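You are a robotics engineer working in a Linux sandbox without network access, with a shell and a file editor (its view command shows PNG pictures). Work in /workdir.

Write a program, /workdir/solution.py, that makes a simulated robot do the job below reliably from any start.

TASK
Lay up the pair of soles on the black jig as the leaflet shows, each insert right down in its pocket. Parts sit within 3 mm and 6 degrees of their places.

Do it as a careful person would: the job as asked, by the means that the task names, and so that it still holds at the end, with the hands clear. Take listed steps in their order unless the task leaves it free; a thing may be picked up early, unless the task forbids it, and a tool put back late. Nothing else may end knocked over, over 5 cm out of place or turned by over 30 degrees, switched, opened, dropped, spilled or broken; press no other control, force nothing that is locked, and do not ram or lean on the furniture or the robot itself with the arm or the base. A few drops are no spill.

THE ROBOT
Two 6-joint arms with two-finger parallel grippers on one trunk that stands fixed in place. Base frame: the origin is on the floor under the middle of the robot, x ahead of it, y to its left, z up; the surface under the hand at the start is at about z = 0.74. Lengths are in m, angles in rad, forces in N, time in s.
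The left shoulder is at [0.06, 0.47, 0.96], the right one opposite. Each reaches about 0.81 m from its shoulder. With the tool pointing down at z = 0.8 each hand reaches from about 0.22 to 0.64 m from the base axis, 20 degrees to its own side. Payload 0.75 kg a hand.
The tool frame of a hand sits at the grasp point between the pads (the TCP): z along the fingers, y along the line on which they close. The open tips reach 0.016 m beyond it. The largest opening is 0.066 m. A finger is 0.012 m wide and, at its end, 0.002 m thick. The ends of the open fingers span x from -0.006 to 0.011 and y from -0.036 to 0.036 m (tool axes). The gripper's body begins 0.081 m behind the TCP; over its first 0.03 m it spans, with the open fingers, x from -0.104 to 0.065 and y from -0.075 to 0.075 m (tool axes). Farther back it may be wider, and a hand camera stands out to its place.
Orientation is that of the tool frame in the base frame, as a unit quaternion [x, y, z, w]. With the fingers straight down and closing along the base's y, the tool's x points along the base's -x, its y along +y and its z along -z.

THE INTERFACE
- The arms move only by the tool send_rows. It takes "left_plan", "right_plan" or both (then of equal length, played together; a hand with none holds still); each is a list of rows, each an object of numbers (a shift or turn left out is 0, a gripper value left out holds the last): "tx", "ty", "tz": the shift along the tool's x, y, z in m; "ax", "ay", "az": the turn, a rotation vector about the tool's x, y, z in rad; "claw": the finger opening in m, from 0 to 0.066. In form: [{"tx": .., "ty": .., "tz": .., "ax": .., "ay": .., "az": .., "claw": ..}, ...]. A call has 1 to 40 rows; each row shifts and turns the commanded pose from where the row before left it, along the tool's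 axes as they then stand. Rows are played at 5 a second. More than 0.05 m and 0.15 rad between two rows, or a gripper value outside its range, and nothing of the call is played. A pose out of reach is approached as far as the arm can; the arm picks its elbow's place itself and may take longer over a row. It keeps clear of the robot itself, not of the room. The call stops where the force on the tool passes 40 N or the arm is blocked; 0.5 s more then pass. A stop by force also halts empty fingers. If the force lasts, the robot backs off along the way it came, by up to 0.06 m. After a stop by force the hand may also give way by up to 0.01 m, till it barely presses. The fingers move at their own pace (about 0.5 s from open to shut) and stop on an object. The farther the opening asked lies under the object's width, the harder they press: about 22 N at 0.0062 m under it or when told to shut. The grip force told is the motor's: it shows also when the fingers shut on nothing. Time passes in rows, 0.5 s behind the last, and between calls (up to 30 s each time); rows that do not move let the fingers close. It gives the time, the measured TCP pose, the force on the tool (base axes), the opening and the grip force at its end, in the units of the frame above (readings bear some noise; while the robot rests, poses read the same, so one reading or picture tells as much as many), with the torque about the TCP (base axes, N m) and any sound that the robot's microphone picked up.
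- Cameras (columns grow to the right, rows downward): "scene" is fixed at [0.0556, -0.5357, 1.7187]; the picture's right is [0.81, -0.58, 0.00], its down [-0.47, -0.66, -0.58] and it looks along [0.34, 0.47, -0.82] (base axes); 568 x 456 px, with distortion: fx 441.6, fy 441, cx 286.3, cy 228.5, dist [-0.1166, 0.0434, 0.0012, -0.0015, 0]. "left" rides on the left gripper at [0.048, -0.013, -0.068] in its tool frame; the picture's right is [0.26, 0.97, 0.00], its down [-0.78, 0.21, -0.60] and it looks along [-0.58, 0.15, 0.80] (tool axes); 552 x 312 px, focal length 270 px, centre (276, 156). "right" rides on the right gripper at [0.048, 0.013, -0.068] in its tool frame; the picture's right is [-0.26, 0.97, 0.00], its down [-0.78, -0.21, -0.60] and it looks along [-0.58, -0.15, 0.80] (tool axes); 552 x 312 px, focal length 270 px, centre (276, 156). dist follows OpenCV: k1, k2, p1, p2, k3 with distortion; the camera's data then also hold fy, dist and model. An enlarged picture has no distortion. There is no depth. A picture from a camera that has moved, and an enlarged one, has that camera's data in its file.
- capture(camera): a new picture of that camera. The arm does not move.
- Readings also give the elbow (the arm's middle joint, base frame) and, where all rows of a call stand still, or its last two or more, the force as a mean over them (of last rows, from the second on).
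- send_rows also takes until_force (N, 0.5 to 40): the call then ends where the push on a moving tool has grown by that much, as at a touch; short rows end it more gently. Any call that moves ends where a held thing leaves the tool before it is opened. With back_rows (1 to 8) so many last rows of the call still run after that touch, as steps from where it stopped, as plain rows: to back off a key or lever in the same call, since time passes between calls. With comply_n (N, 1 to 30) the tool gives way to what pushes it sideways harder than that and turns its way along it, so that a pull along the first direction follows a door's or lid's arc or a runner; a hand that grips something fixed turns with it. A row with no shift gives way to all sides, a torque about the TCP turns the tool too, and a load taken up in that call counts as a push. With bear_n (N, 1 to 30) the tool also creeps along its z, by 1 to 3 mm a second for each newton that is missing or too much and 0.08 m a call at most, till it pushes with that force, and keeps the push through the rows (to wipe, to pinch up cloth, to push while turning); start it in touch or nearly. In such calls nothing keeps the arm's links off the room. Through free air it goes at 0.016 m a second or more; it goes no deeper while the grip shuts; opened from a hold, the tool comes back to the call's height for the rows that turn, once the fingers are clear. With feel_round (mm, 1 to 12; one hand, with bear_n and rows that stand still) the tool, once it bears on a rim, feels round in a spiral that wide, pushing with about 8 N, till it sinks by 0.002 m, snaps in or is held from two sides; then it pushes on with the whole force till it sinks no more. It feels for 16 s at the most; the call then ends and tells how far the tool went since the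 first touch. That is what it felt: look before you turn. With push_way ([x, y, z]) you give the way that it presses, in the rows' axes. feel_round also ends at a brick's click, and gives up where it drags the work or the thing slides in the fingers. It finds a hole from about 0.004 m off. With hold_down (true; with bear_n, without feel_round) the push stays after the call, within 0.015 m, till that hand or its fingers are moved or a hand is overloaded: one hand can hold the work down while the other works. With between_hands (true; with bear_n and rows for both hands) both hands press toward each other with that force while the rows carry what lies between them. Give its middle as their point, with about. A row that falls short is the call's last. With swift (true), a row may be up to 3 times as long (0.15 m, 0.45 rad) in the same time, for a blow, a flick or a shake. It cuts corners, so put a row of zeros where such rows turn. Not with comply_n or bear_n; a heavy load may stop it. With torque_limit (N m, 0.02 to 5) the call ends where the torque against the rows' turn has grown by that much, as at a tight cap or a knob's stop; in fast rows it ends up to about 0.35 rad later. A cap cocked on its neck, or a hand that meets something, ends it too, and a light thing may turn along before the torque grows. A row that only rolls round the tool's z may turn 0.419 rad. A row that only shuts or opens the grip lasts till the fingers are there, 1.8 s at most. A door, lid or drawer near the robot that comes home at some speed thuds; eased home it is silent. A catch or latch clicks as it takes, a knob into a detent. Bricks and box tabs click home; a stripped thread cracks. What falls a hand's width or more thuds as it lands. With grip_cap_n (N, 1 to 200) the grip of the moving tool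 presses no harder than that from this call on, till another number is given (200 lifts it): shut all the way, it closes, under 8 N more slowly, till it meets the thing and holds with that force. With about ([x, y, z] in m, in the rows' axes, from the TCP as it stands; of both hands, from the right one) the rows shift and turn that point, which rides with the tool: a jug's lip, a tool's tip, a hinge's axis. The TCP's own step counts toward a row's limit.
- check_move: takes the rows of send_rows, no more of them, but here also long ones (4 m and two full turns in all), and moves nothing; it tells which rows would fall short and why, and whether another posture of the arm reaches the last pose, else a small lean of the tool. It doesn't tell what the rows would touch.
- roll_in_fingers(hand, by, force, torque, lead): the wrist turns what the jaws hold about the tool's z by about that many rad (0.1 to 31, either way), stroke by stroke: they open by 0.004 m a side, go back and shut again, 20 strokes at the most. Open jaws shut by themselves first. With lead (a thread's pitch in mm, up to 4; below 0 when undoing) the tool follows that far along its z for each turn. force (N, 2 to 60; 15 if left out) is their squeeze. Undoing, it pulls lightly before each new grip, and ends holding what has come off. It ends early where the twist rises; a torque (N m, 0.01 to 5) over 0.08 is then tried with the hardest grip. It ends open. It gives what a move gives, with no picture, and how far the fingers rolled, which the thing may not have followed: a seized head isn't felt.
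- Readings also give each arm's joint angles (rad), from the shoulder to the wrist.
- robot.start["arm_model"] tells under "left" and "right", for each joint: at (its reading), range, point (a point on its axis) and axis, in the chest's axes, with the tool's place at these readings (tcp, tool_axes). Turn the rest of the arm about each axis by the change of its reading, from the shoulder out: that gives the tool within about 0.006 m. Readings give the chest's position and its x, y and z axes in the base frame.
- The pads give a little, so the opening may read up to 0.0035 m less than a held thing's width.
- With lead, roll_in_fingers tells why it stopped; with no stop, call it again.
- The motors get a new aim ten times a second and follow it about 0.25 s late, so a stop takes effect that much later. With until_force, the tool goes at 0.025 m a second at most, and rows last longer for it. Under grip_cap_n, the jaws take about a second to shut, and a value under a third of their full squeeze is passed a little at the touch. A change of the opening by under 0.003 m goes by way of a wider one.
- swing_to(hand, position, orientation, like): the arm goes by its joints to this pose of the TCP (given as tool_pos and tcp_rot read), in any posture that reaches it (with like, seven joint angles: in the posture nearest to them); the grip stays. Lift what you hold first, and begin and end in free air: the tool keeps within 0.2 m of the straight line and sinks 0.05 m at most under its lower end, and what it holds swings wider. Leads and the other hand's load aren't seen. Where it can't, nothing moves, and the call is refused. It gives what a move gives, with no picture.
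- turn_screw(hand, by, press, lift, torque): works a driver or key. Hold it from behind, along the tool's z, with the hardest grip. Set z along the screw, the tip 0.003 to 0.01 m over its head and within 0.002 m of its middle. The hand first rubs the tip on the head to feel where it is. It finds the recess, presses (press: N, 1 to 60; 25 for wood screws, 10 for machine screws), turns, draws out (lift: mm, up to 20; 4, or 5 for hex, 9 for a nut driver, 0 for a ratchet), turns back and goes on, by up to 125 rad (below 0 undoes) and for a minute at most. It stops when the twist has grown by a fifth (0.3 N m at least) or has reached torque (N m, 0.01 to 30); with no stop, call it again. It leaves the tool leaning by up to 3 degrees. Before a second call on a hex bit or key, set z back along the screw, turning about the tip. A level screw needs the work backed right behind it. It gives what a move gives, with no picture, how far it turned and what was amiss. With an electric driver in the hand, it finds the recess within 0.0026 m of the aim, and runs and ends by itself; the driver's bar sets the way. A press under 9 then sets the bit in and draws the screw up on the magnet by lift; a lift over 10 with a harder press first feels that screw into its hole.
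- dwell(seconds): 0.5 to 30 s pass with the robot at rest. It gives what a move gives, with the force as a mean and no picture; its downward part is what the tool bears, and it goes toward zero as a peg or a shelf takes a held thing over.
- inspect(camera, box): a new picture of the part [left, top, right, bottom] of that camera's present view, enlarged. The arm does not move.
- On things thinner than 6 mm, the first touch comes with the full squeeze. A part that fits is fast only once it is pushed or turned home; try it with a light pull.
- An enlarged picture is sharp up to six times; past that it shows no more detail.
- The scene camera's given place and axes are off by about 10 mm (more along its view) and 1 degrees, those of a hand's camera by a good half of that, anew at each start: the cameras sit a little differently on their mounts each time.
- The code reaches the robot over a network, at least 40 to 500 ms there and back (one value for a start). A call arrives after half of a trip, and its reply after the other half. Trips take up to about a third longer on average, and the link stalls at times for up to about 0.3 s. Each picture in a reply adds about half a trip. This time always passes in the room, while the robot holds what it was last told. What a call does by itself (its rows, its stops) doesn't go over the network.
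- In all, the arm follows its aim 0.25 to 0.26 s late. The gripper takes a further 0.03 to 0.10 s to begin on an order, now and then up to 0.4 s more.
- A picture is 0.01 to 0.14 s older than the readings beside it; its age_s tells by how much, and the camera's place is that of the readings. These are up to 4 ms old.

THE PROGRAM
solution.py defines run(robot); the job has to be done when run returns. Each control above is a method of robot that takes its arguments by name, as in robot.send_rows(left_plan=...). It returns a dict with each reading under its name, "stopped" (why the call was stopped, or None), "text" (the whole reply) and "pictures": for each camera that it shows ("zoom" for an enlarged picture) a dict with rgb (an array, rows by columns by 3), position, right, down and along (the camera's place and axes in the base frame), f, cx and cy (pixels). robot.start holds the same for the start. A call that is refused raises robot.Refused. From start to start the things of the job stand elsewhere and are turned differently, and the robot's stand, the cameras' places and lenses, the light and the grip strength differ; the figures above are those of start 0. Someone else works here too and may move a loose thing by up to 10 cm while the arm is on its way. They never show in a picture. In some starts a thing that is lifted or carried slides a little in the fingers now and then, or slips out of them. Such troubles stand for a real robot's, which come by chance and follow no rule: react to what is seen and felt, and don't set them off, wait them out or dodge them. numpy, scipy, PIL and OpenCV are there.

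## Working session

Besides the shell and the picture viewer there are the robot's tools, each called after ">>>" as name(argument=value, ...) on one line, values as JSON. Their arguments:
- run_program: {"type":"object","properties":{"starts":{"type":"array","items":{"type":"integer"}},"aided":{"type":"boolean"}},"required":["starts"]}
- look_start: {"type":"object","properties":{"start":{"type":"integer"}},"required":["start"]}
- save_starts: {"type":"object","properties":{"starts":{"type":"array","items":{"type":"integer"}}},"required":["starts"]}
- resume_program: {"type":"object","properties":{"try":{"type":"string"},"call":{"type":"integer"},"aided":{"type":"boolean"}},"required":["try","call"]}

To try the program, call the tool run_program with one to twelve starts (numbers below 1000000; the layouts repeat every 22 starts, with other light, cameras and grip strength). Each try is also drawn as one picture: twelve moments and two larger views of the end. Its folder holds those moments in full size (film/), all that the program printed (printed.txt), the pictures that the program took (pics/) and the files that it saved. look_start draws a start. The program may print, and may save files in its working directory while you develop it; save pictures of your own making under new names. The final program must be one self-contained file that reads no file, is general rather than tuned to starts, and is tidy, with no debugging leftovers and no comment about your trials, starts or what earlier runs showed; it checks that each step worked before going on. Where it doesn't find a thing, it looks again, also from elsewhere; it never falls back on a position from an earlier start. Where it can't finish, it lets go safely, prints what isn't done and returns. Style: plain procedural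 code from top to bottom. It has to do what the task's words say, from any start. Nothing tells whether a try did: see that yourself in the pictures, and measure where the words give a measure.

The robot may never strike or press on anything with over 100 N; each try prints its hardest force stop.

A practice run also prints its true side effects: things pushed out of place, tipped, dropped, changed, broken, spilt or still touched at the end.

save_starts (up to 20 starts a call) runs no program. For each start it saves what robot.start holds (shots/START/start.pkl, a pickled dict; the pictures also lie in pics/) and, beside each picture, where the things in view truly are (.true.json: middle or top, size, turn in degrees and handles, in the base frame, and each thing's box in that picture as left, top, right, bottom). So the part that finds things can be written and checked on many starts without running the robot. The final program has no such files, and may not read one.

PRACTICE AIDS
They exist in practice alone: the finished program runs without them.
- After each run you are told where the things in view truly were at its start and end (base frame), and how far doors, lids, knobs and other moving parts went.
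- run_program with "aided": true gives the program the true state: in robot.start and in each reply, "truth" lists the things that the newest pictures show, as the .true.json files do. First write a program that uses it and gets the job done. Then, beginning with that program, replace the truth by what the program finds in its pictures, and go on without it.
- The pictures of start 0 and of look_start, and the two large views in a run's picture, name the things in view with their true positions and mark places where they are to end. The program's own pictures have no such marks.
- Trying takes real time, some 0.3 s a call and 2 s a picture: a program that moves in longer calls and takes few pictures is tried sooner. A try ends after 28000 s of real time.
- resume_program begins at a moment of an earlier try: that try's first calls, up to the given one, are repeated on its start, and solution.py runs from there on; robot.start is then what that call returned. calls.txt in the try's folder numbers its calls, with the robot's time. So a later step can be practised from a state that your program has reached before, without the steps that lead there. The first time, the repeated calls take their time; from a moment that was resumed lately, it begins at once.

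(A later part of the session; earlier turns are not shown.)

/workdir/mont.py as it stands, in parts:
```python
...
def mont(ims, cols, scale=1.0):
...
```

```bash
cd /workdir && cat vis0.py jigfit.py cal2.py cal4.py shape.py shape1.py mont.py kin.py
```

```text
import numpy as np, cv2, pickle
from kin import *
def camof(p):
    R=np.array([p['right'],p['down'],p['along']],float).T;u,_,vt=np.linalg.svd(R)
    return dict(R=u@vt,t=np.array(p['position'],float),f=p['f'],fy=p.get('fy',p['f']),cx=p['cx']-.5,cy=p['cy']-.5,dist=np.array(p.get('dist',[0]*5),float),rgb=p['rgb'])
def proj(c,P):
    X=(np.asarray(P)-c['t'])@c['R'];x=X[...,0]/X[...,2];y=X[...,1]/X[...,2]
    k1,k2,p1,p2,k3=c['dist'];r=x*x+y*y;g=1+k1*r+k2*r*r+k3*r**3
    return np.stack([c['f']*(x*g+2*p1*x*y+p2*(r+2*x*x))+c['cx'],c['fy']*(y*g+p1*(r+2*y*y)+2*p2*x*y)+c['cy']],-1)
def back(c,uv,z):
    K=np.array([[c['f'],0,c['cx']],[0,c['fy'],c['cy']],[0,0,1.]])
    n=cv2.undistortPoints(np.array(uv,float).reshape(-1,1,2),K,c['dist']).reshape(-1,2)
    d=np.c_[n,np.ones(len(n))]@c['R'].T
    return c['t']+d*((z-c['t'][2])/d[:,2])[:,None]
def ortho(c,x0,x1,y0,y1,z,s):
    xs=x1-(np.arange(int(round((x1-x0)/s)))+0.)*s;ys=y1-(np.arange(int(round((y1-y0)/s)))+0.)*s
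    X,Y=np.meshgrid(xs,ys,indexing='ij');uv=proj(c,np.stack([X,Y,np.full_like(X,z)],-1)).astype(np.float32)
    return cv2.remap(c['rgb'],uv[...,0],uv[...,1],cv2.INTER_CUBIC)
def wr(n,im): cv2.imwrite('/workdir/tmp/'+n+'.png',im[...,::-1] if im.ndim==3 else im)
from vis0 import *
from scipy import ndimage as ndi, interpolate as si
from scipy.optimize import least_squares
import re,json
def resample(P,n):
    P=np.vstack([P,P[:1]]);s=np.r_[0,np.cumsum(np.linalg.norm(np.diff(P,axis=0),axis=1))]
    return si.CubicSpline(s,P,bc_type='periodic')(np.arange(n)*s[-1]/n)
def tang(P):
    T=np.roll(P,-1,0)-np.roll(P,1,0);return T/np.linalg.norm(T,axis=1)[:,None]
def samp(g,uv): return ndi.map_coordinates(g,[uv[...,1],uv[...,0]],order=1,mode='nearest')
def ridge_search(c,P,T,rng,g,sig=1.3):
    uv=proj(c,P);d=proj(c,P+T*1e-4)-uv;n=np.c_[-d[:,1],d[:,0]];n/=np.linalg.norm(n,axis=1)[:,None]
    k=np.arange(-rng-5,rng+5.01,0.5)
    pr=samp(g,uv[:,None]+k[None,:,None]*n[:,None])
    sm=ndi.gaussian_filter1d(pr,sig*2,axis=1)
    r=sm[:,10:-10]-np.maximum(sm[:,:-20],sm[:,20:]);k=k[10:-10];sm=sm[:,10:-10]
    i=np.clip(np.argmax(r*(1-0.3*(k/rng)**2),1),3,len(k)-4);a=np.arange(len(i));st=r[a,i]
    i=i+np.argmax(np.stack([sm[a,i+j] for j in range(-2,3)],1),1)-2
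    den=sm[a,i-1]-2*sm[a,i]+sm[a,i+1];off=k[i]+0.5*np.clip(0.5*(sm[a,i-1]-sm[a,i+1])/np.minimum(den,-1e-6),-1,1)
    h,w=g.shape;ok=(st>15)&(uv[:,0]>4)&(uv[:,0]<w-5)&(uv[:,1]>4)&(uv[:,1]<h-5)&(((P-c['t'])@c['R'])[:,2]>0.02)
    return uv+n*off[:,None],n,ok
def moved(c,x): return dict(c,R=c['R']@rv(x[3:]),t=c['t']+x[:3])
def track(c,P,T,ranges=(14,8,5,3,3)):
    g=c['rgb'].min(2).astype(np.float32)
    for rng in ranges:
        m,n,ok=ridge_search(c,P,T,rng,g)
        if ok.sum()<20:return c,ok,m,n,9
        f=lambda x:np.r_[((proj(moved(c,x),P[ok])-m[ok])*n[ok]).sum(1),x[:3]*100,x[3:]*20]
        s=least_squares(f,np.zeros(6),loss='cauchy',f_scale=rng/6,x_scale=[1e-3]*3+[5e-3]*3);c=moved(c,s.x)
    e=((proj(c,P)-m)*n).sum(1);ok&=np.abs(e)<1.0
    return c,ok,m,n,np.sqrt(np.mean(e[ok]**2))
def coarse(c,P):
    g=c['rgb'].min(2).astype(np.float32)
    r=cv2.morphologyEx(g,cv2.MORPH_TOPHAT,np.ones((7,7)));bg=cv2.morphologyEx(g,cv2.MORPH_OPEN,np.ones((7,7)))
    r=((r>25)&(bg<110)).astype(np.uint8);D=np.exp(-ndi.distance_transform_edt(1-r)**2/18).astype(np.float32)
    best=[]
    for a in np.radians(np.arange(-6,6.1,2)):
        uv=proj(moved(c,np.array([0,0,0,0,0,a])),P[::2])
        for sc in(0.92,1,1.08):
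            u=np.round((uv-[276,156])*sc+[276,156]).astype(int)+50;k=(u[:,0]>=0)&(u[:,0]<652)&(u[:,1]>=0)&(u[:,1]<412)
            Dp=np.pad(D,100);acc=sum(Dp[y:y+101,x:x+101] for x,y in u[k])
            j=np.unravel_index(np.argmax(acc),acc.shape);best.append((acc[j],a,sc,j[1]-50,j[0]-50))
    out=[]
    for s,a,sc,dx,dy in sorted(best)[::-1][:3]:
        c2=moved(c,np.array([0,0,0,0,0,a]));dist=np.linalg.norm(P.mean(0)-c['t'])
        c2=moved(c2,np.r_[c2['R'][:,2]*dist*(1-1/sc),dy/300,-dx/300,0]);out.append(c2)
    return out
def both(O,cx,cy=-0.05):
    A=np.c_[O[:,0]+cx,cy+O[:,1],np.full(len(O),0.752)];B=np.c_[O[:,0]+cx,cy-O[:,1],np.full(len(O),0.752)]
    return np.vstack([A,B]),np.vstack([tang(A),tang(B)])
from jigfit import *
import sys
res=pickle.load(open('tmp/res2.pkl','rb'))
def frames(m,q):
    R=np.eye(3);t=np.zeros(3);A=[];P=[]
    for i in range(6):
        a=R@m['ax'][i];p=R@m['pt'][i]+t;A.append(a);P.append(p)
        D=rv(a*(q[i]-m['at'][i]));R=D@R;t=D@(t-p)+p
    return np.array(A),np.array(P),R@m['p']+t,R@m['R']
def grav(m,q):
    A,P,p,R=frames(m,q)
    M=[(1,0.79,P[1]+0.68*(P[2]-P[1])),(2,0.32,P[2]+0.35*(P[4]-P[2])),(3,0.41,P[2]+0.84*(P[4]-P[2])),(4,0.115,p-0.153*R[:,2]),(5,0.41,p-0.08*R[:,2]),(5,0.42,p+R@[-0.034,0,-0.105])]
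    return np.array([sum(A[i]@np.cross(c-P[i],[0,0,-9.81*w]) for j,w,c in M if j>=i) for i in range(6)])
if __name__=='__main__':
 for s in (0,4,6,7):
  st=pickle.load(open(f'shots/{s}/start.pkl','rb'))
  for h in('left','right'):
    m=model(st,h);V=[v for k,v in res.items() if k[0]==s and v['h']==h]
    for k,v in enumerate(V): v['g']=grav(m,v['q']);v['dir']=np.sign(v['q']-V[k-1]['q'])
    out=[]
    for use in ([0,1,2],[0,1,2,3],[0,1,2,3,4],[0,1,2,3,4,5,6]):
        def f(x):
            X=np.zeros((7,6));X[use]=x.reshape(-1,6);e=[]
            for v in V:
                p,R,_=fk(m,v['q']+X[0]+X[2]*v['g']+X[3]*np.tanh(v['g']/0.03)+X[4]*v['dir']+X[6]*(v['q']-V[0]['q']))
                Rc=R@v['mR']@rv(X[1,3:]);pc=p+R@(v['mt']+X[1,:3])
                B=rv(X[5,3:]);Rc=B@Rc;pc=B@(pc-[.5,0,.75])+[.5,0,.75]+X[5,:3]
                e.append(np.r_[(pc-v['c']['t'])*1000,logr(Rc@v['c']['R'].T)*200])
            return np.r_[np.ravel(e),x*10]
        r=least_squares(f,np.zeros(len(use)*6),method='lm',max_nfev=200);e=r.fun[:len(V)*6].reshape(-1,6)
        print(s,h,use,'pos',np.sqrt((e[:,:3]**2).mean(0)).round(1),'deg',np.degrees(np.sqrt((e[:,3:]**2).mean(0))/200).round(2))
        if len(use)==5: keep=r.x.reshape(-1,6)*1000
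    print(keep.round(1))
from cal2 import *
O=np.load('tmp/O1.npy')
MT={'left':np.array([0.0474,-0.0126,-0.068]),'right':np.array([0.0476,0.0126,-0.068])}
MR={'left':rv([-0.5445,-0.4188,1.2634]),'right':rv([-0.4485,-0.5822,1.7589])}
def qof(m,h,c0,r):
    R=c0['R']@MR[h].T;return ik(m,c0['t']-R@MT[h],R,np.array(r[h+'_joint angles'])[J6])
def tool(m,q,x):
    p,R,_=fk(m,q+x[:6]+x[12:18]*grav(m,q));B=rv([0,0,x[21]])
    return B@(p-[.5,0,.75])+[.5,0,.75]+x[18:21],B@R
def camp(m,h,q,x):
    p,R=tool(m,q,x);return p+R@(MT[h]+x[6:9]),R@MR[h]@rv(x[9:12])
SIG=np.r_[[.04]*6,[.006]*3,[.008]*3,[.002]*6,.012,.012,.006,.006,.01]
def calibrate(run,cx):
    L=pickle.load(open(run+'/log.pkl','rb'));out={};P,T=both(O,cx);r=L[0][2]
    pics={}
    for i,l in enumerate(L):
        if 'left_tool_pos' in l[2]: r=l[2]
        if l[0] in('capture','inspect') and l[1]['camera']!='scene':
            h=l[1]['camera'];c0=camof(list(l[2]['pictures'].values())[0]);m=model(L[0][2],h)
            pics[i]=dict(h=h,c0=c0,q=qof(m,h,c0,r),tag=l[3].get('tag','jig'),w=r[h+'_width'])
    for h in('left','right'):
        m=model(L[0][2],h);V=[v for v in pics.values() if v['h']==h and v['tag']=='jig']
        for v in V: v['cj']=max([track(c,P,T) for c in coarse(v['c0'],P)],key=lambda o:o[1].sum())[0]
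        def f(x):
            e=[]
            for v in V:
                p,R=camp(m,h,v['q'],x);ctr=np.array([cx,-.05,.752]);e.append(np.r_[(p-ctr-(v['cj']['t']-ctr)*(1+x[22]))*1000,logr(R@v['cj']['R'].T)*200]/0.15)
            return np.r_[np.ravel(e),x/SIG]
        s=least_squares(f,np.zeros(23),method='lm');x=s.x;print(run,h,'rms',np.sqrt((s.fun[:-23]**2).mean())*.15,'scale',x[22],'mount',x[6:12]*1000)
        for v in pics.values():
            if v['h']==h: p,R=camp(m,h,v['q'],x);v['c']=dict(v['c0'],t=p,R=R);v['tool']=tool(m,v['q'],x);v['x']=x
    return pics
if __name__=='__main__':
    pics=calibrate('runs/007_start10',0.48);pickle.dump(pics,open('tmp/pics10.pkl','wb'))
    for s,cx in((0,.48),(4,.53),(6,.48),(7,.53)): pickle.dump(calibrate(f'runs/006_start{s}',cx),open(f'tmp/pics{s}.pkl','wb'))
from jigfit import *
import scipy.sparse as sp, scipy.sparse.linalg as spl
def rrect(a,b,r,n):
    P=[]
    for k,(sx,sy) in enumerate([(1,1),(-1,1),(-1,-1),(1,-1)]):
        t=np.pi/2*(k+np.linspace(0,1,30));P.append(np.c_[sx*(a/2-r)+r*np.cos(t),sy*(b/2-r)+r*np.sin(t)])
    P=np.vstack(P+[P[0][:1]]);s=np.r_[0,np.cumsum(np.linalg.norm(np.diff(P,axis=0),axis=1)+1e-12)];u=np.arange(n)*s[-1]/n
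    return np.c_[np.interp(u,s,P[:,0]),np.interp(u,s,P[:,1])]
def nrm(P):
    t=tang(P[:,:2]);return np.c_[t[:,1],-t[:,0],np.zeros(len(t))]
def ccw(P): return P if (P[:,0]*np.roll(P[:,1],-1)-P[:,1]*np.roll(P[:,0],-1)).sum()>0 else P[::-1]
def step_search(c,P,Nout,g,rng,thr,bad):
    T=np.c_[-Nout[:,1],Nout[:,0],Nout[:,2]*0]
    uv=proj(c,P);d=proj(c,P+T*1e-4)-uv;n=np.c_[-d[:,1],d[:,0]];n/=np.linalg.norm(n,axis=1)[:,None]
    n*=np.sign(((proj(c,P+Nout*1e-4)-uv)*n).sum(1))[:,None]
    k=np.arange(-rng-3,rng+3.01,0.5);S=uv[:,None]+k[None,:,None]*n[:,None]
    r=-ndi.gaussian_filter1d(samp(g,S),1.5,axis=1,order=1)[:,6:-6]*2;k=k[6:-6]
    i=np.clip(np.argmax(r*(1-.4*(k/rng)**2),1),2,len(k)-3);a=np.arange(len(i))
    i=i+np.argmax(np.stack([r[a,i+j] for j in(-1,0,1)],1),1)-1
    off=k[i]+.5*np.clip(.5*(r[a,i-1]-r[a,i+1])/np.minimum(r[a,i-1]-2*r[a,i]+r[a,i+1],-1e-6),-1,1)
    h,w=g.shape;ok=(r[a,i]>thr)&(uv[:,0]>4)&(uv[:,0]<w-5)&(uv[:,1]>4)&(uv[:,1]<h-5)&(samp(bad,uv)<.1)&(((P-c['t'])@c['R'])[:,2]>0.03)
    return uv+n*off[:,None],n,ok
def local(c,ctr,yaw):
    R=rv([0,0,np.radians(yaw)]);return dict(c,t=R.T@(c['t']-ctr),R=R.T@c['R'])
def ba(cams,C,walls,feat,thr,ranges,zs=3e4,ns=6e3):
    names=list(C);off=np.r_[0,np.cumsum([2*len(C[k]) for k in names])];O=dict(zip(names,off));nv=off[-1]+6*len(cams);acc=np.zeros((len(cams),6))
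    for rng in ranges:
        rows=[];E=[];I=[];Jx=[];V=[];n0=0;cnt={k:0 for k in names}
        for ci,c in enumerate(cams):
            for rings,sg in walls:
                Nn=nrm(C[rings[0]])*sg
                ext=[]
                uv=proj(c,C[rings[0]]);d=proj(c,C[rings[0]]+np.cross([0,0,1],Nn)*1e-4)-uv;n=np.c_[-d[:,1],d[:,0]];n*=np.sign(((proj(c,C[rings[0]]+Nn*1e-4)-uv)*n).sum(1))[:,None];n/=np.linalg.norm(n,axis=1)[:,None]
                ext=np.array([(proj(c,C[k])*n).sum(1) for k in rings]);best=ext.argmax(0)
                for j,k in enumerate(rings):
                    P=C[k];Nk=nrm(P);m,n,ok=step_search(c,P,Nk*sg,c['g'],rng,thr,c['bad']);ok&=best==j
                    if not ok.any():continue
                    e=lambda c,P:((proj(c,P)-m)*n).sum(1)[ok];e0=e(c,P);w=1/np.sqrt(1+(e0/(rng/5))**2)/0.4;idx=np.nonzero(ok)[0];r=n0+np.arange(len(idx));n0+=len(idx);cnt[k]+=len(idx)
                    for col,val in [(O[k]+2*idx,e(c,P+Nk*1e-6)),(O[k]+2*idx+1,e(c,P+[0,0,1e-6]))]+[(np.full(len(idx),off[-1]+6*ci+a),e(moved(c,1e-6*np.eye(6)[a]),P)) for a in range(6)]:
                        I.append(r);Jx.append(col);V.append((val-e0)/1e-6*w)
                    E.append(e0*w);rows.append(e0)
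        A=sp.csr_matrix((np.concatenate(V),(np.concatenate(I),np.concatenate(Jx))),shape=(n0,nv));H=(A.T@A).toarray();b=-A.T@np.concatenate(E)
        for k in names:
            n=len(C[k]);D=np.roll(np.eye(n),1,0)+np.roll(np.eye(n),-1,0)-2*np.eye(n);iz=O[k]+2*np.arange(n)+1;D3=D@(np.roll(np.eye(n),1,0)-np.eye(n))
            H[np.ix_(iz,iz)]+=zs**2*D.T@D+200**2*np.eye(n);b[iz]-=zs**2*D.T@D@C[k][:,2]
            Nk=nrm(C[k]);D4=D@D
            for a in(0,1): M=D4*Nk[:,a];H[np.ix_(iz-1,iz-1)]+=ns**2*M.T@M/9;b[iz-1]-=ns**2*M.T@(D4@C[k][:,a])/9
            H[iz-1,iz-1]+=200**2
        pw=np.tile([1/.0004]*3+[1/.002]*3,len(cams))**2;ic=off[-1]+np.arange(6*len(cams));H[ic,ic]+=pw;b[ic]-=pw*acc.ravel()
        x=np.linalg.solve(H,b)
        for k in names: d=x[O[k]:O[k]+2*len(C[k])].reshape(-1,2);C[k]=C[k]+nrm(C[k])*d[:,:1]+d[:,1:]*[0,0,1]
        for ci in range(len(cams)): d=x[off[-1]+6*ci:][:6];acc[ci]+=d;cams[ci]=moved(cams[ci],d)
        print(rng,'med',np.median(np.abs(np.concatenate(rows))).round(3),cnt)
    print('cam shift',np.abs(acc).mean(0)*1000)
def draw(c,curves,s=2):
    im=cv2.resize(c['rgb'],None,fx=s,fy=s,interpolation=cv2.INTER_CUBIC)
    for P,col in zip(curves,[(255,0,0),(255,255,0),(255,0,255),(0,255,0),(0,255,255),(255,128,0),(255,0,0),(255,255,0)]):
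        for u in (proj(c,P)+.5)*s-.5:
            if np.abs(u).max()<5000: cv2.circle(im,tuple(np.round(u*16).astype(int)),16,col,-1,cv2.LINE_AA,4)
    return im
def plot(C,s=6500):
    im=np.full((900,1650,3),255,np.uint8)
    for x in range(-120,121,10): cv2.line(im,(int(825+x*s/1000),0),(int(825+x*s/1000),900),(220,220,220));cv2.putText(im,str(x),(int(815+x*s/1000),890),0,.4,(0,0,0))
    for y in range(-40,41,10): cv2.line(im,(0,int(300-y*s/1000)),(1650,int(300-y*s/1000)),(220,220,220));cv2.putText(im,str(y),(0,int(300-y*s/1000)),0,.4,(0,0,0))
    for z in range(0,26,5): cv2.line(im,(0,int(860-z*10)),(1650,int(860-z*10)),(220,220,220));cv2.putText(im,str(z),(0,int(860-z*10)),0,.4,(0,0,0))
    for P,col in zip(C,[(255,0,0),(200,160,0),(255,0,255),(0,160,0),(0,160,255),(255,128,0),(0,0,0),(100,100,100),(0,0,255)]):
        cv2.polylines(im,[np.int32(np.c_[825+P[:,0]*s,300-P[:,1]*s]*16),np.int32(np.c_[825+P[:,0]*s,860-P[:,2]*10000]*16)],True,col,1,cv2.LINE_AA,4)
    return im
from shape import *
from mont import mont
pics=pickle.load(open('tmp/pics10.pkl','rb'));med=pickle.load(open('tmp/med.pkl','rb'))
def contour(mask):
    C=max(cv2.findContours(mask.astype(np.uint8),0,1)[0],key=len)[:,0].astype(float)
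    C=ndi.gaussian_filter1d(C,8,axis=0,mode='wrap')[::8];return ccw(np.c_[C[:,0]*.0003-.125,.055-C[:,1]*.0003])
z3=lambda P,z:np.c_[P,np.zeros(len(P))+z]
def cams(tag,ctr,yaw,f):
    o=[]
    for v in pics.values():
        if v['tag']==tag:
            c=local(v['c'],np.array(ctr),yaw);a=c['rgb'].astype(np.float32);c['g']=f(a)
            dark=(a.max(2)<62)&(np.ptp(a,axis=2)<18);dark=cv2.morphologyEx(dark.astype(np.uint8),cv2.MORPH_OPEN,np.ones((9,9)));c['bad']=cv2.dilate(dark,np.ones((13,13))).astype(np.float32);o.append(c)
    return o
P=resample(contour(med[1][...,2]>190),100);zf=lambda P:z3(P,np.interp(P[:,0],[-.09,.05],[.023,.017]))
M=dict(top=zf(P),heel=zf(rrect(.036,.036,.018,24)+[-.0815,-.001]),shank=zf(rrect(.062,.018,.006,40)+[-.019,-.0065]),pad=zf(rrect(.038,.048,.012,36)+[.049,.001]))
cm=cams('midsole',(0.463,-0.399,.74),18,lambda a:a[...,2])
ba(cm,M,[(['top'],1),(['heel'],-1),(['shank'],-1),(['pad'],-1)],None,4,(10,8,6,4,3,3,2,2),ns=1e3)
a=med[4].astype(int);P=resample(contour(ndi.binary_fill_holes(a[...,2]-a[...,0]>30)),100);Nn=nrm(P)[:,:2];zt=np.interp(P[:,0],[-.09,-.02],[.019,.012])
S=dict(ot=z3(P,zt),ob=z3(P-Nn*.001,0.001),it=z3(P-Nn*.003,zt),ib=z3(P-Nn*.003,.005))
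co=cams('outsole',(0.412,0.363,.74),175,lambda a:a[...,2]-a[...,0])
ba(co,S,[(['ot','ob'],1),(['it','ib'],-1)],None,6,(10,8,6,4,3,3,2,2),ns=1e3)
pickle.dump((M,S,cm,co),open('tmp/shape1.pkl','wb'))
wr('a',np.vstack([plot(M.values()),plot(S.values())]))
for k,P in {**M,**S}.items(): print(k,P.min(0)*1000,P.max(0)*1000,np.ptp(P,axis=0)*1000)
import sys, cv2, numpy as np
def mont(ims, cols, scale=1.0):
    ims=[cv2.resize(i,None,fx=scale,fy=scale,interpolation=cv2.INTER_AREA if scale<1 else cv2.INTER_CUBIC) for i in ims]
    h=max(i.shape[0] for i in ims); w=max(i.shape[1] for i in ims)
    rows=(len(ims)+cols-1)//cols
    o=np.zeros((rows*h,cols*w,3),np.uint8)
    for k,i in enumerate(ims):
        if i.ndim==2: i=np.dstack([i]*3)
        o[k//cols*h:k//cols*h+i.shape[0],k%cols*w:k%cols*w+i.shape[1]]=i
    return o
if __name__=='__main__':
    out,cols,scale=sys.argv[1],int(sys.argv[2]),float(sys.argv[3])
    ims=[]
    for f in sys.argv[4:]:
        i=cv2.imread(f); cv2.putText(i,'/'.join(f.split('/')[-3::2])[-30:],(3,14),0,0.45,(0,0,255),1); ims.append(i)
    cv2.imwrite(out,mont(ims,cols,scale))
import numpy as np
from scipy.spatial.transform import Rotation as Rot
np.set_printoptions(precision=4, suppress=True, linewidth=200)
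J6=[0,1,3,4,5,6]
def rv(v): return Rot.from_rotvec(v).as_matrix()
def logr(R): return Rot.from_matrix(R).as_rotvec()
def model(start,h):
    m=start['arm_model'][h]; c=np.array(start['chest position'])
    ax=np.array(m['axis'])[J6]; ax/=np.linalg.norm(ax,axis=1)[:,None]
    u,_,vt=np.linalg.svd(np.array(m['tool_axes']).T)
    return dict(at=np.array(m['at'])[J6],pt=np.array(m['point'])[J6]+c,ax=ax,p=np.array(m['tcp'])+c,R=u@vt,rng=np.array(m['range'])[J6])
def fk(m,q):
    R=np.eye(3);t=np.zeros(3);A=[];P=[]
    for i in range(6):
        a=R@m['ax'][i];p=R@m['pt'][i]+t;A.append(a);P.append(p)
        D=rv(a*(q[i]-m['at'][i]));R=D@R;t=D@(t-p)+p
    tcp=R@m['p']+t;A=np.array(A)
    return tcp,R@m['R'],np.vstack([np.cross(A,tcp-np.array(P)).T,A.T])
def ik(m,p,R,q):
    q=np.array(q,float)
    for _ in range(60):
        a,B,J=fk(m,q);e=np.r_[p-a,logr(R@B.T)]
        if np.abs(e).max()<1e-7:break
        d=np.linalg.solve(J.T@J+1e-6*np.eye(6),J.T@e);q+=d*min(1,0.3/np.abs(d).max())
    return q
```

View /workdir/start0/pics/000_scene.png

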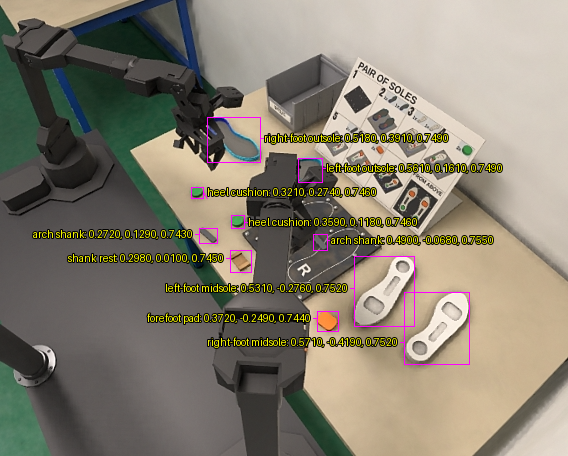

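```bash
cd /workdir && rm -f tmp/res.pkl tmp/res1.pkl && cat > t.py <<'E'
from shape import *
from mont import mont
pics=pickle.load(open('tmp/pics10.pkl','rb'))
from collections import Counter
print(Counter((v['tag'],v['h']) for v in pics.values()))
def m(tags,name,cols,sc,step=1):
    ims=[]
    for k,v in pics.items():
        if v['tag'] in tags:
            im=v['c0']['rgb'].copy();cv2.putText(im,str(k)+v['tag'],(3,20),0,.7,(255,0,0),2);ims.append(im)
    wr(name,mont(ims[::step],cols,sc))
m(['outsole'],'a',4,0.75)
m(['pin','pin_zoom','gripper','fingers'],'b',4,0.75)
E
python t.py; cat shots/0/pics/*scene.true.json | head -80; ls shots/0/pics
```

```text
Counter({('outsole', 'left'): 22, ('midsole', 'right'): 22, ('jig', 'left'): 10, ('jig', 'right'): 10, ('cushion', 'left'): 6, ('cushion_zoom', 'left'): 6, ('pad', 'right'): 6, ('pad_zoom', 'right'): 6, ('shank', 'right'): 5, ('shank_zoom', 'right'): 5, ('pin', 'right'): 5, ('pin_zoom', 'right'): 5, ('gripper', 'right'): 5, ('fingers', 'left'): 4})
{"time_s": 0.0, "things": [{"name": "left-foot outsole", "centre": [0.561, 0.161, 0.749], "size": [0.228, 0.081, 0.019], "yaw": -1.0, "tilt": 0, "foot_top_z": [0.74, 0.759], "box": [298, 158, 322, 182]}, {"name": "left-foot midsole", "centre": [0.531, -0.276, 0.752], "size": [0.221, 0.074, 0.023], "yaw": -165.0, "tilt": 0, "foot_top_z": [0.74, 0.763], "box": [354, 256, 414, 326]}, {"name": "heel cushion", "centre": [0.321, 0.274, 0.746], "size": [0.034, 0.034, 0.012], "yaw": -67.0, "tilt": 0, "foot_top_z": [0.74, 0.752], "box": [191, 187, 203, 198]}, {"name": "arch shank", "centre": [0.49, -0.068, 0.755], "size": [0.06, 0.016, 0.006], "yaw": 89.0, "tilt": 0, "foot_top_z": [0.752, 0.758], "box": [313, 234, 327, 250]}, {"name": "forefoot pad", "centre": [0.372, -0.249, 0.744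], "size": [0.036, 0.046, 0.009], "yaw": -166.0, "tilt": 0, "foot_top_z": [0.74, 0.749], "box": [317, 311, 338, 331]}, {"name": "right-foot outsole", "centre": [0.518, 0.391, 0.749], "size": [0.228, 0.081, 0.019], "yaw": -86.0, "tilt": 0, "foot_top_z": [0.74, 0.759], "box": [207, 117, 260, 162]}, {"name": "right-foot midsole", "centre": [0.571, -0.419, 0.752], "size": [0.221, 0.074, 0.023], "yaw": 7.0, "tilt": 0, "foot_top_z": [0.74, 0.763], "box": [404, 292, 469, 364]}, {"name": "heel cushion", "centre": [0.359, 0.118, 0.746], "size": [0.034, 0.034, 0.012], "yaw": 68.0, "tilt": 0, "foot_top_z": [0.74, 0.752], "box": [231, 215, 244, 228]}, {"name": "arch shank", "centre": [0.272, 0.129, 0.743], "size": [0.06, 0.016, 0.006], "yaw": 101.0, "tilt": 0, "foot_top_z": [0.74, 0.746], "box": [199, 228, 217, 243]}, {"name": "forefoot pad", "centre": [0.282, -0.259, 0.744], "size": [0.036, 0.046, 0.009], "yaw": -33.0, "tilt": 0, "foot_top_z": [0.74, 0.749]}, {"name": "shank rest", "centre": [0.298, 0.01, 0.745], "size": [0.052, 0.032, 0.01], "yaw": -90.0, "tilt": 0, "foot_top_z": [0.74, 0.75], "box": [230, 250, 251, 272]}]}000_left.json
000_left.png
000_left.true.json
000_right.json
000_right.png
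000_right.true.json
000_scene.json
000_scene.png
000_scene.true.json
```

View /workdir/tmp/a.png

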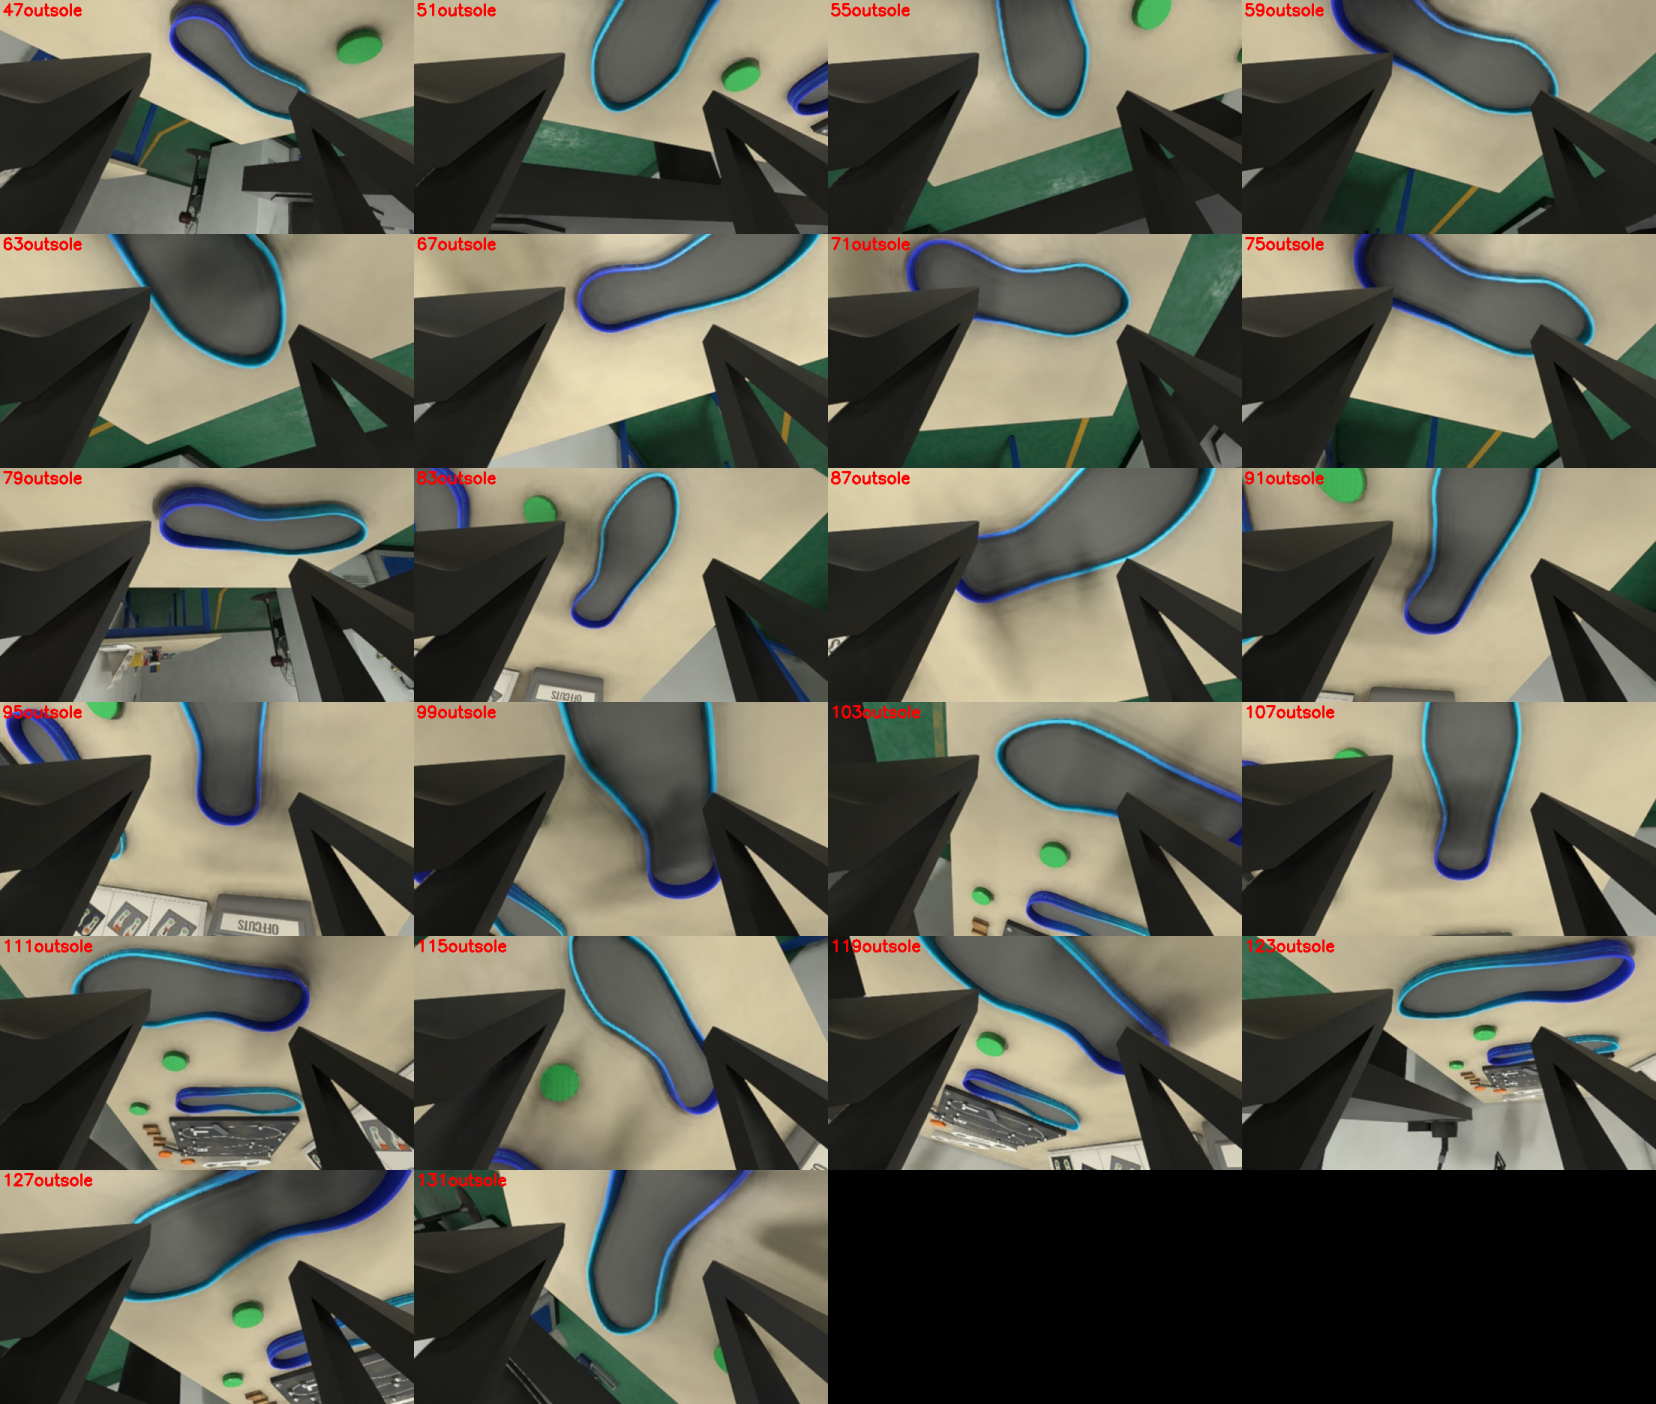

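View /workdir/tmp/b.png

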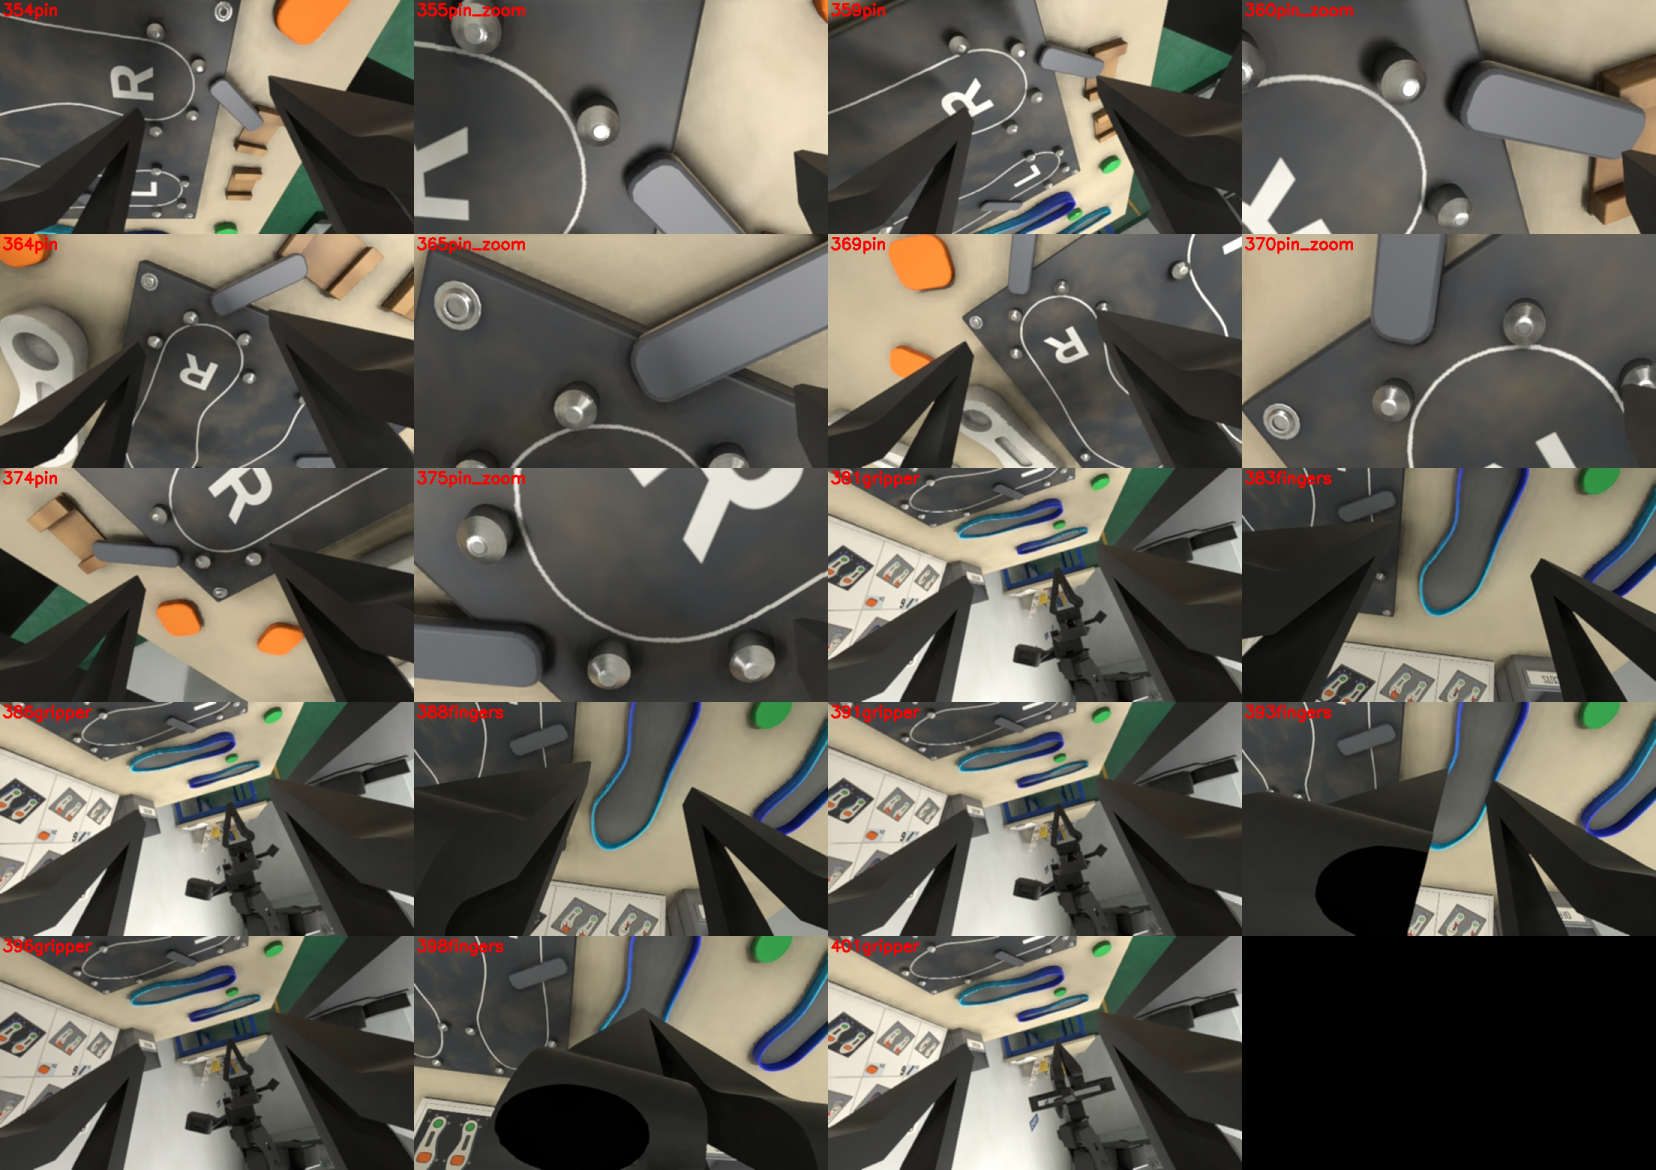

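```bash
cd /workdir && cat > t.py <<'E'
from shape import *
from mont import mont
pics=pickle.load(open('tmp/pics10.pkl','rb'))
ims=[pics[k]['c0']['rgb'] for k in (79,119,123,63)]
mk=[k for k,v in pics.items() if v['tag']=='midsole']
wr('a',mont(ims,2,1.7))
ims=[]
for k in mk:
    im=pics[k]['c0']['rgb'].copy();cv2.putText(im,str(k),(3,20),0,.7,(255,0,0),2);ims.append(im)
wr('b',mont(ims[:20],4,.75))
E
python t.py
```

```text
(no output)
```

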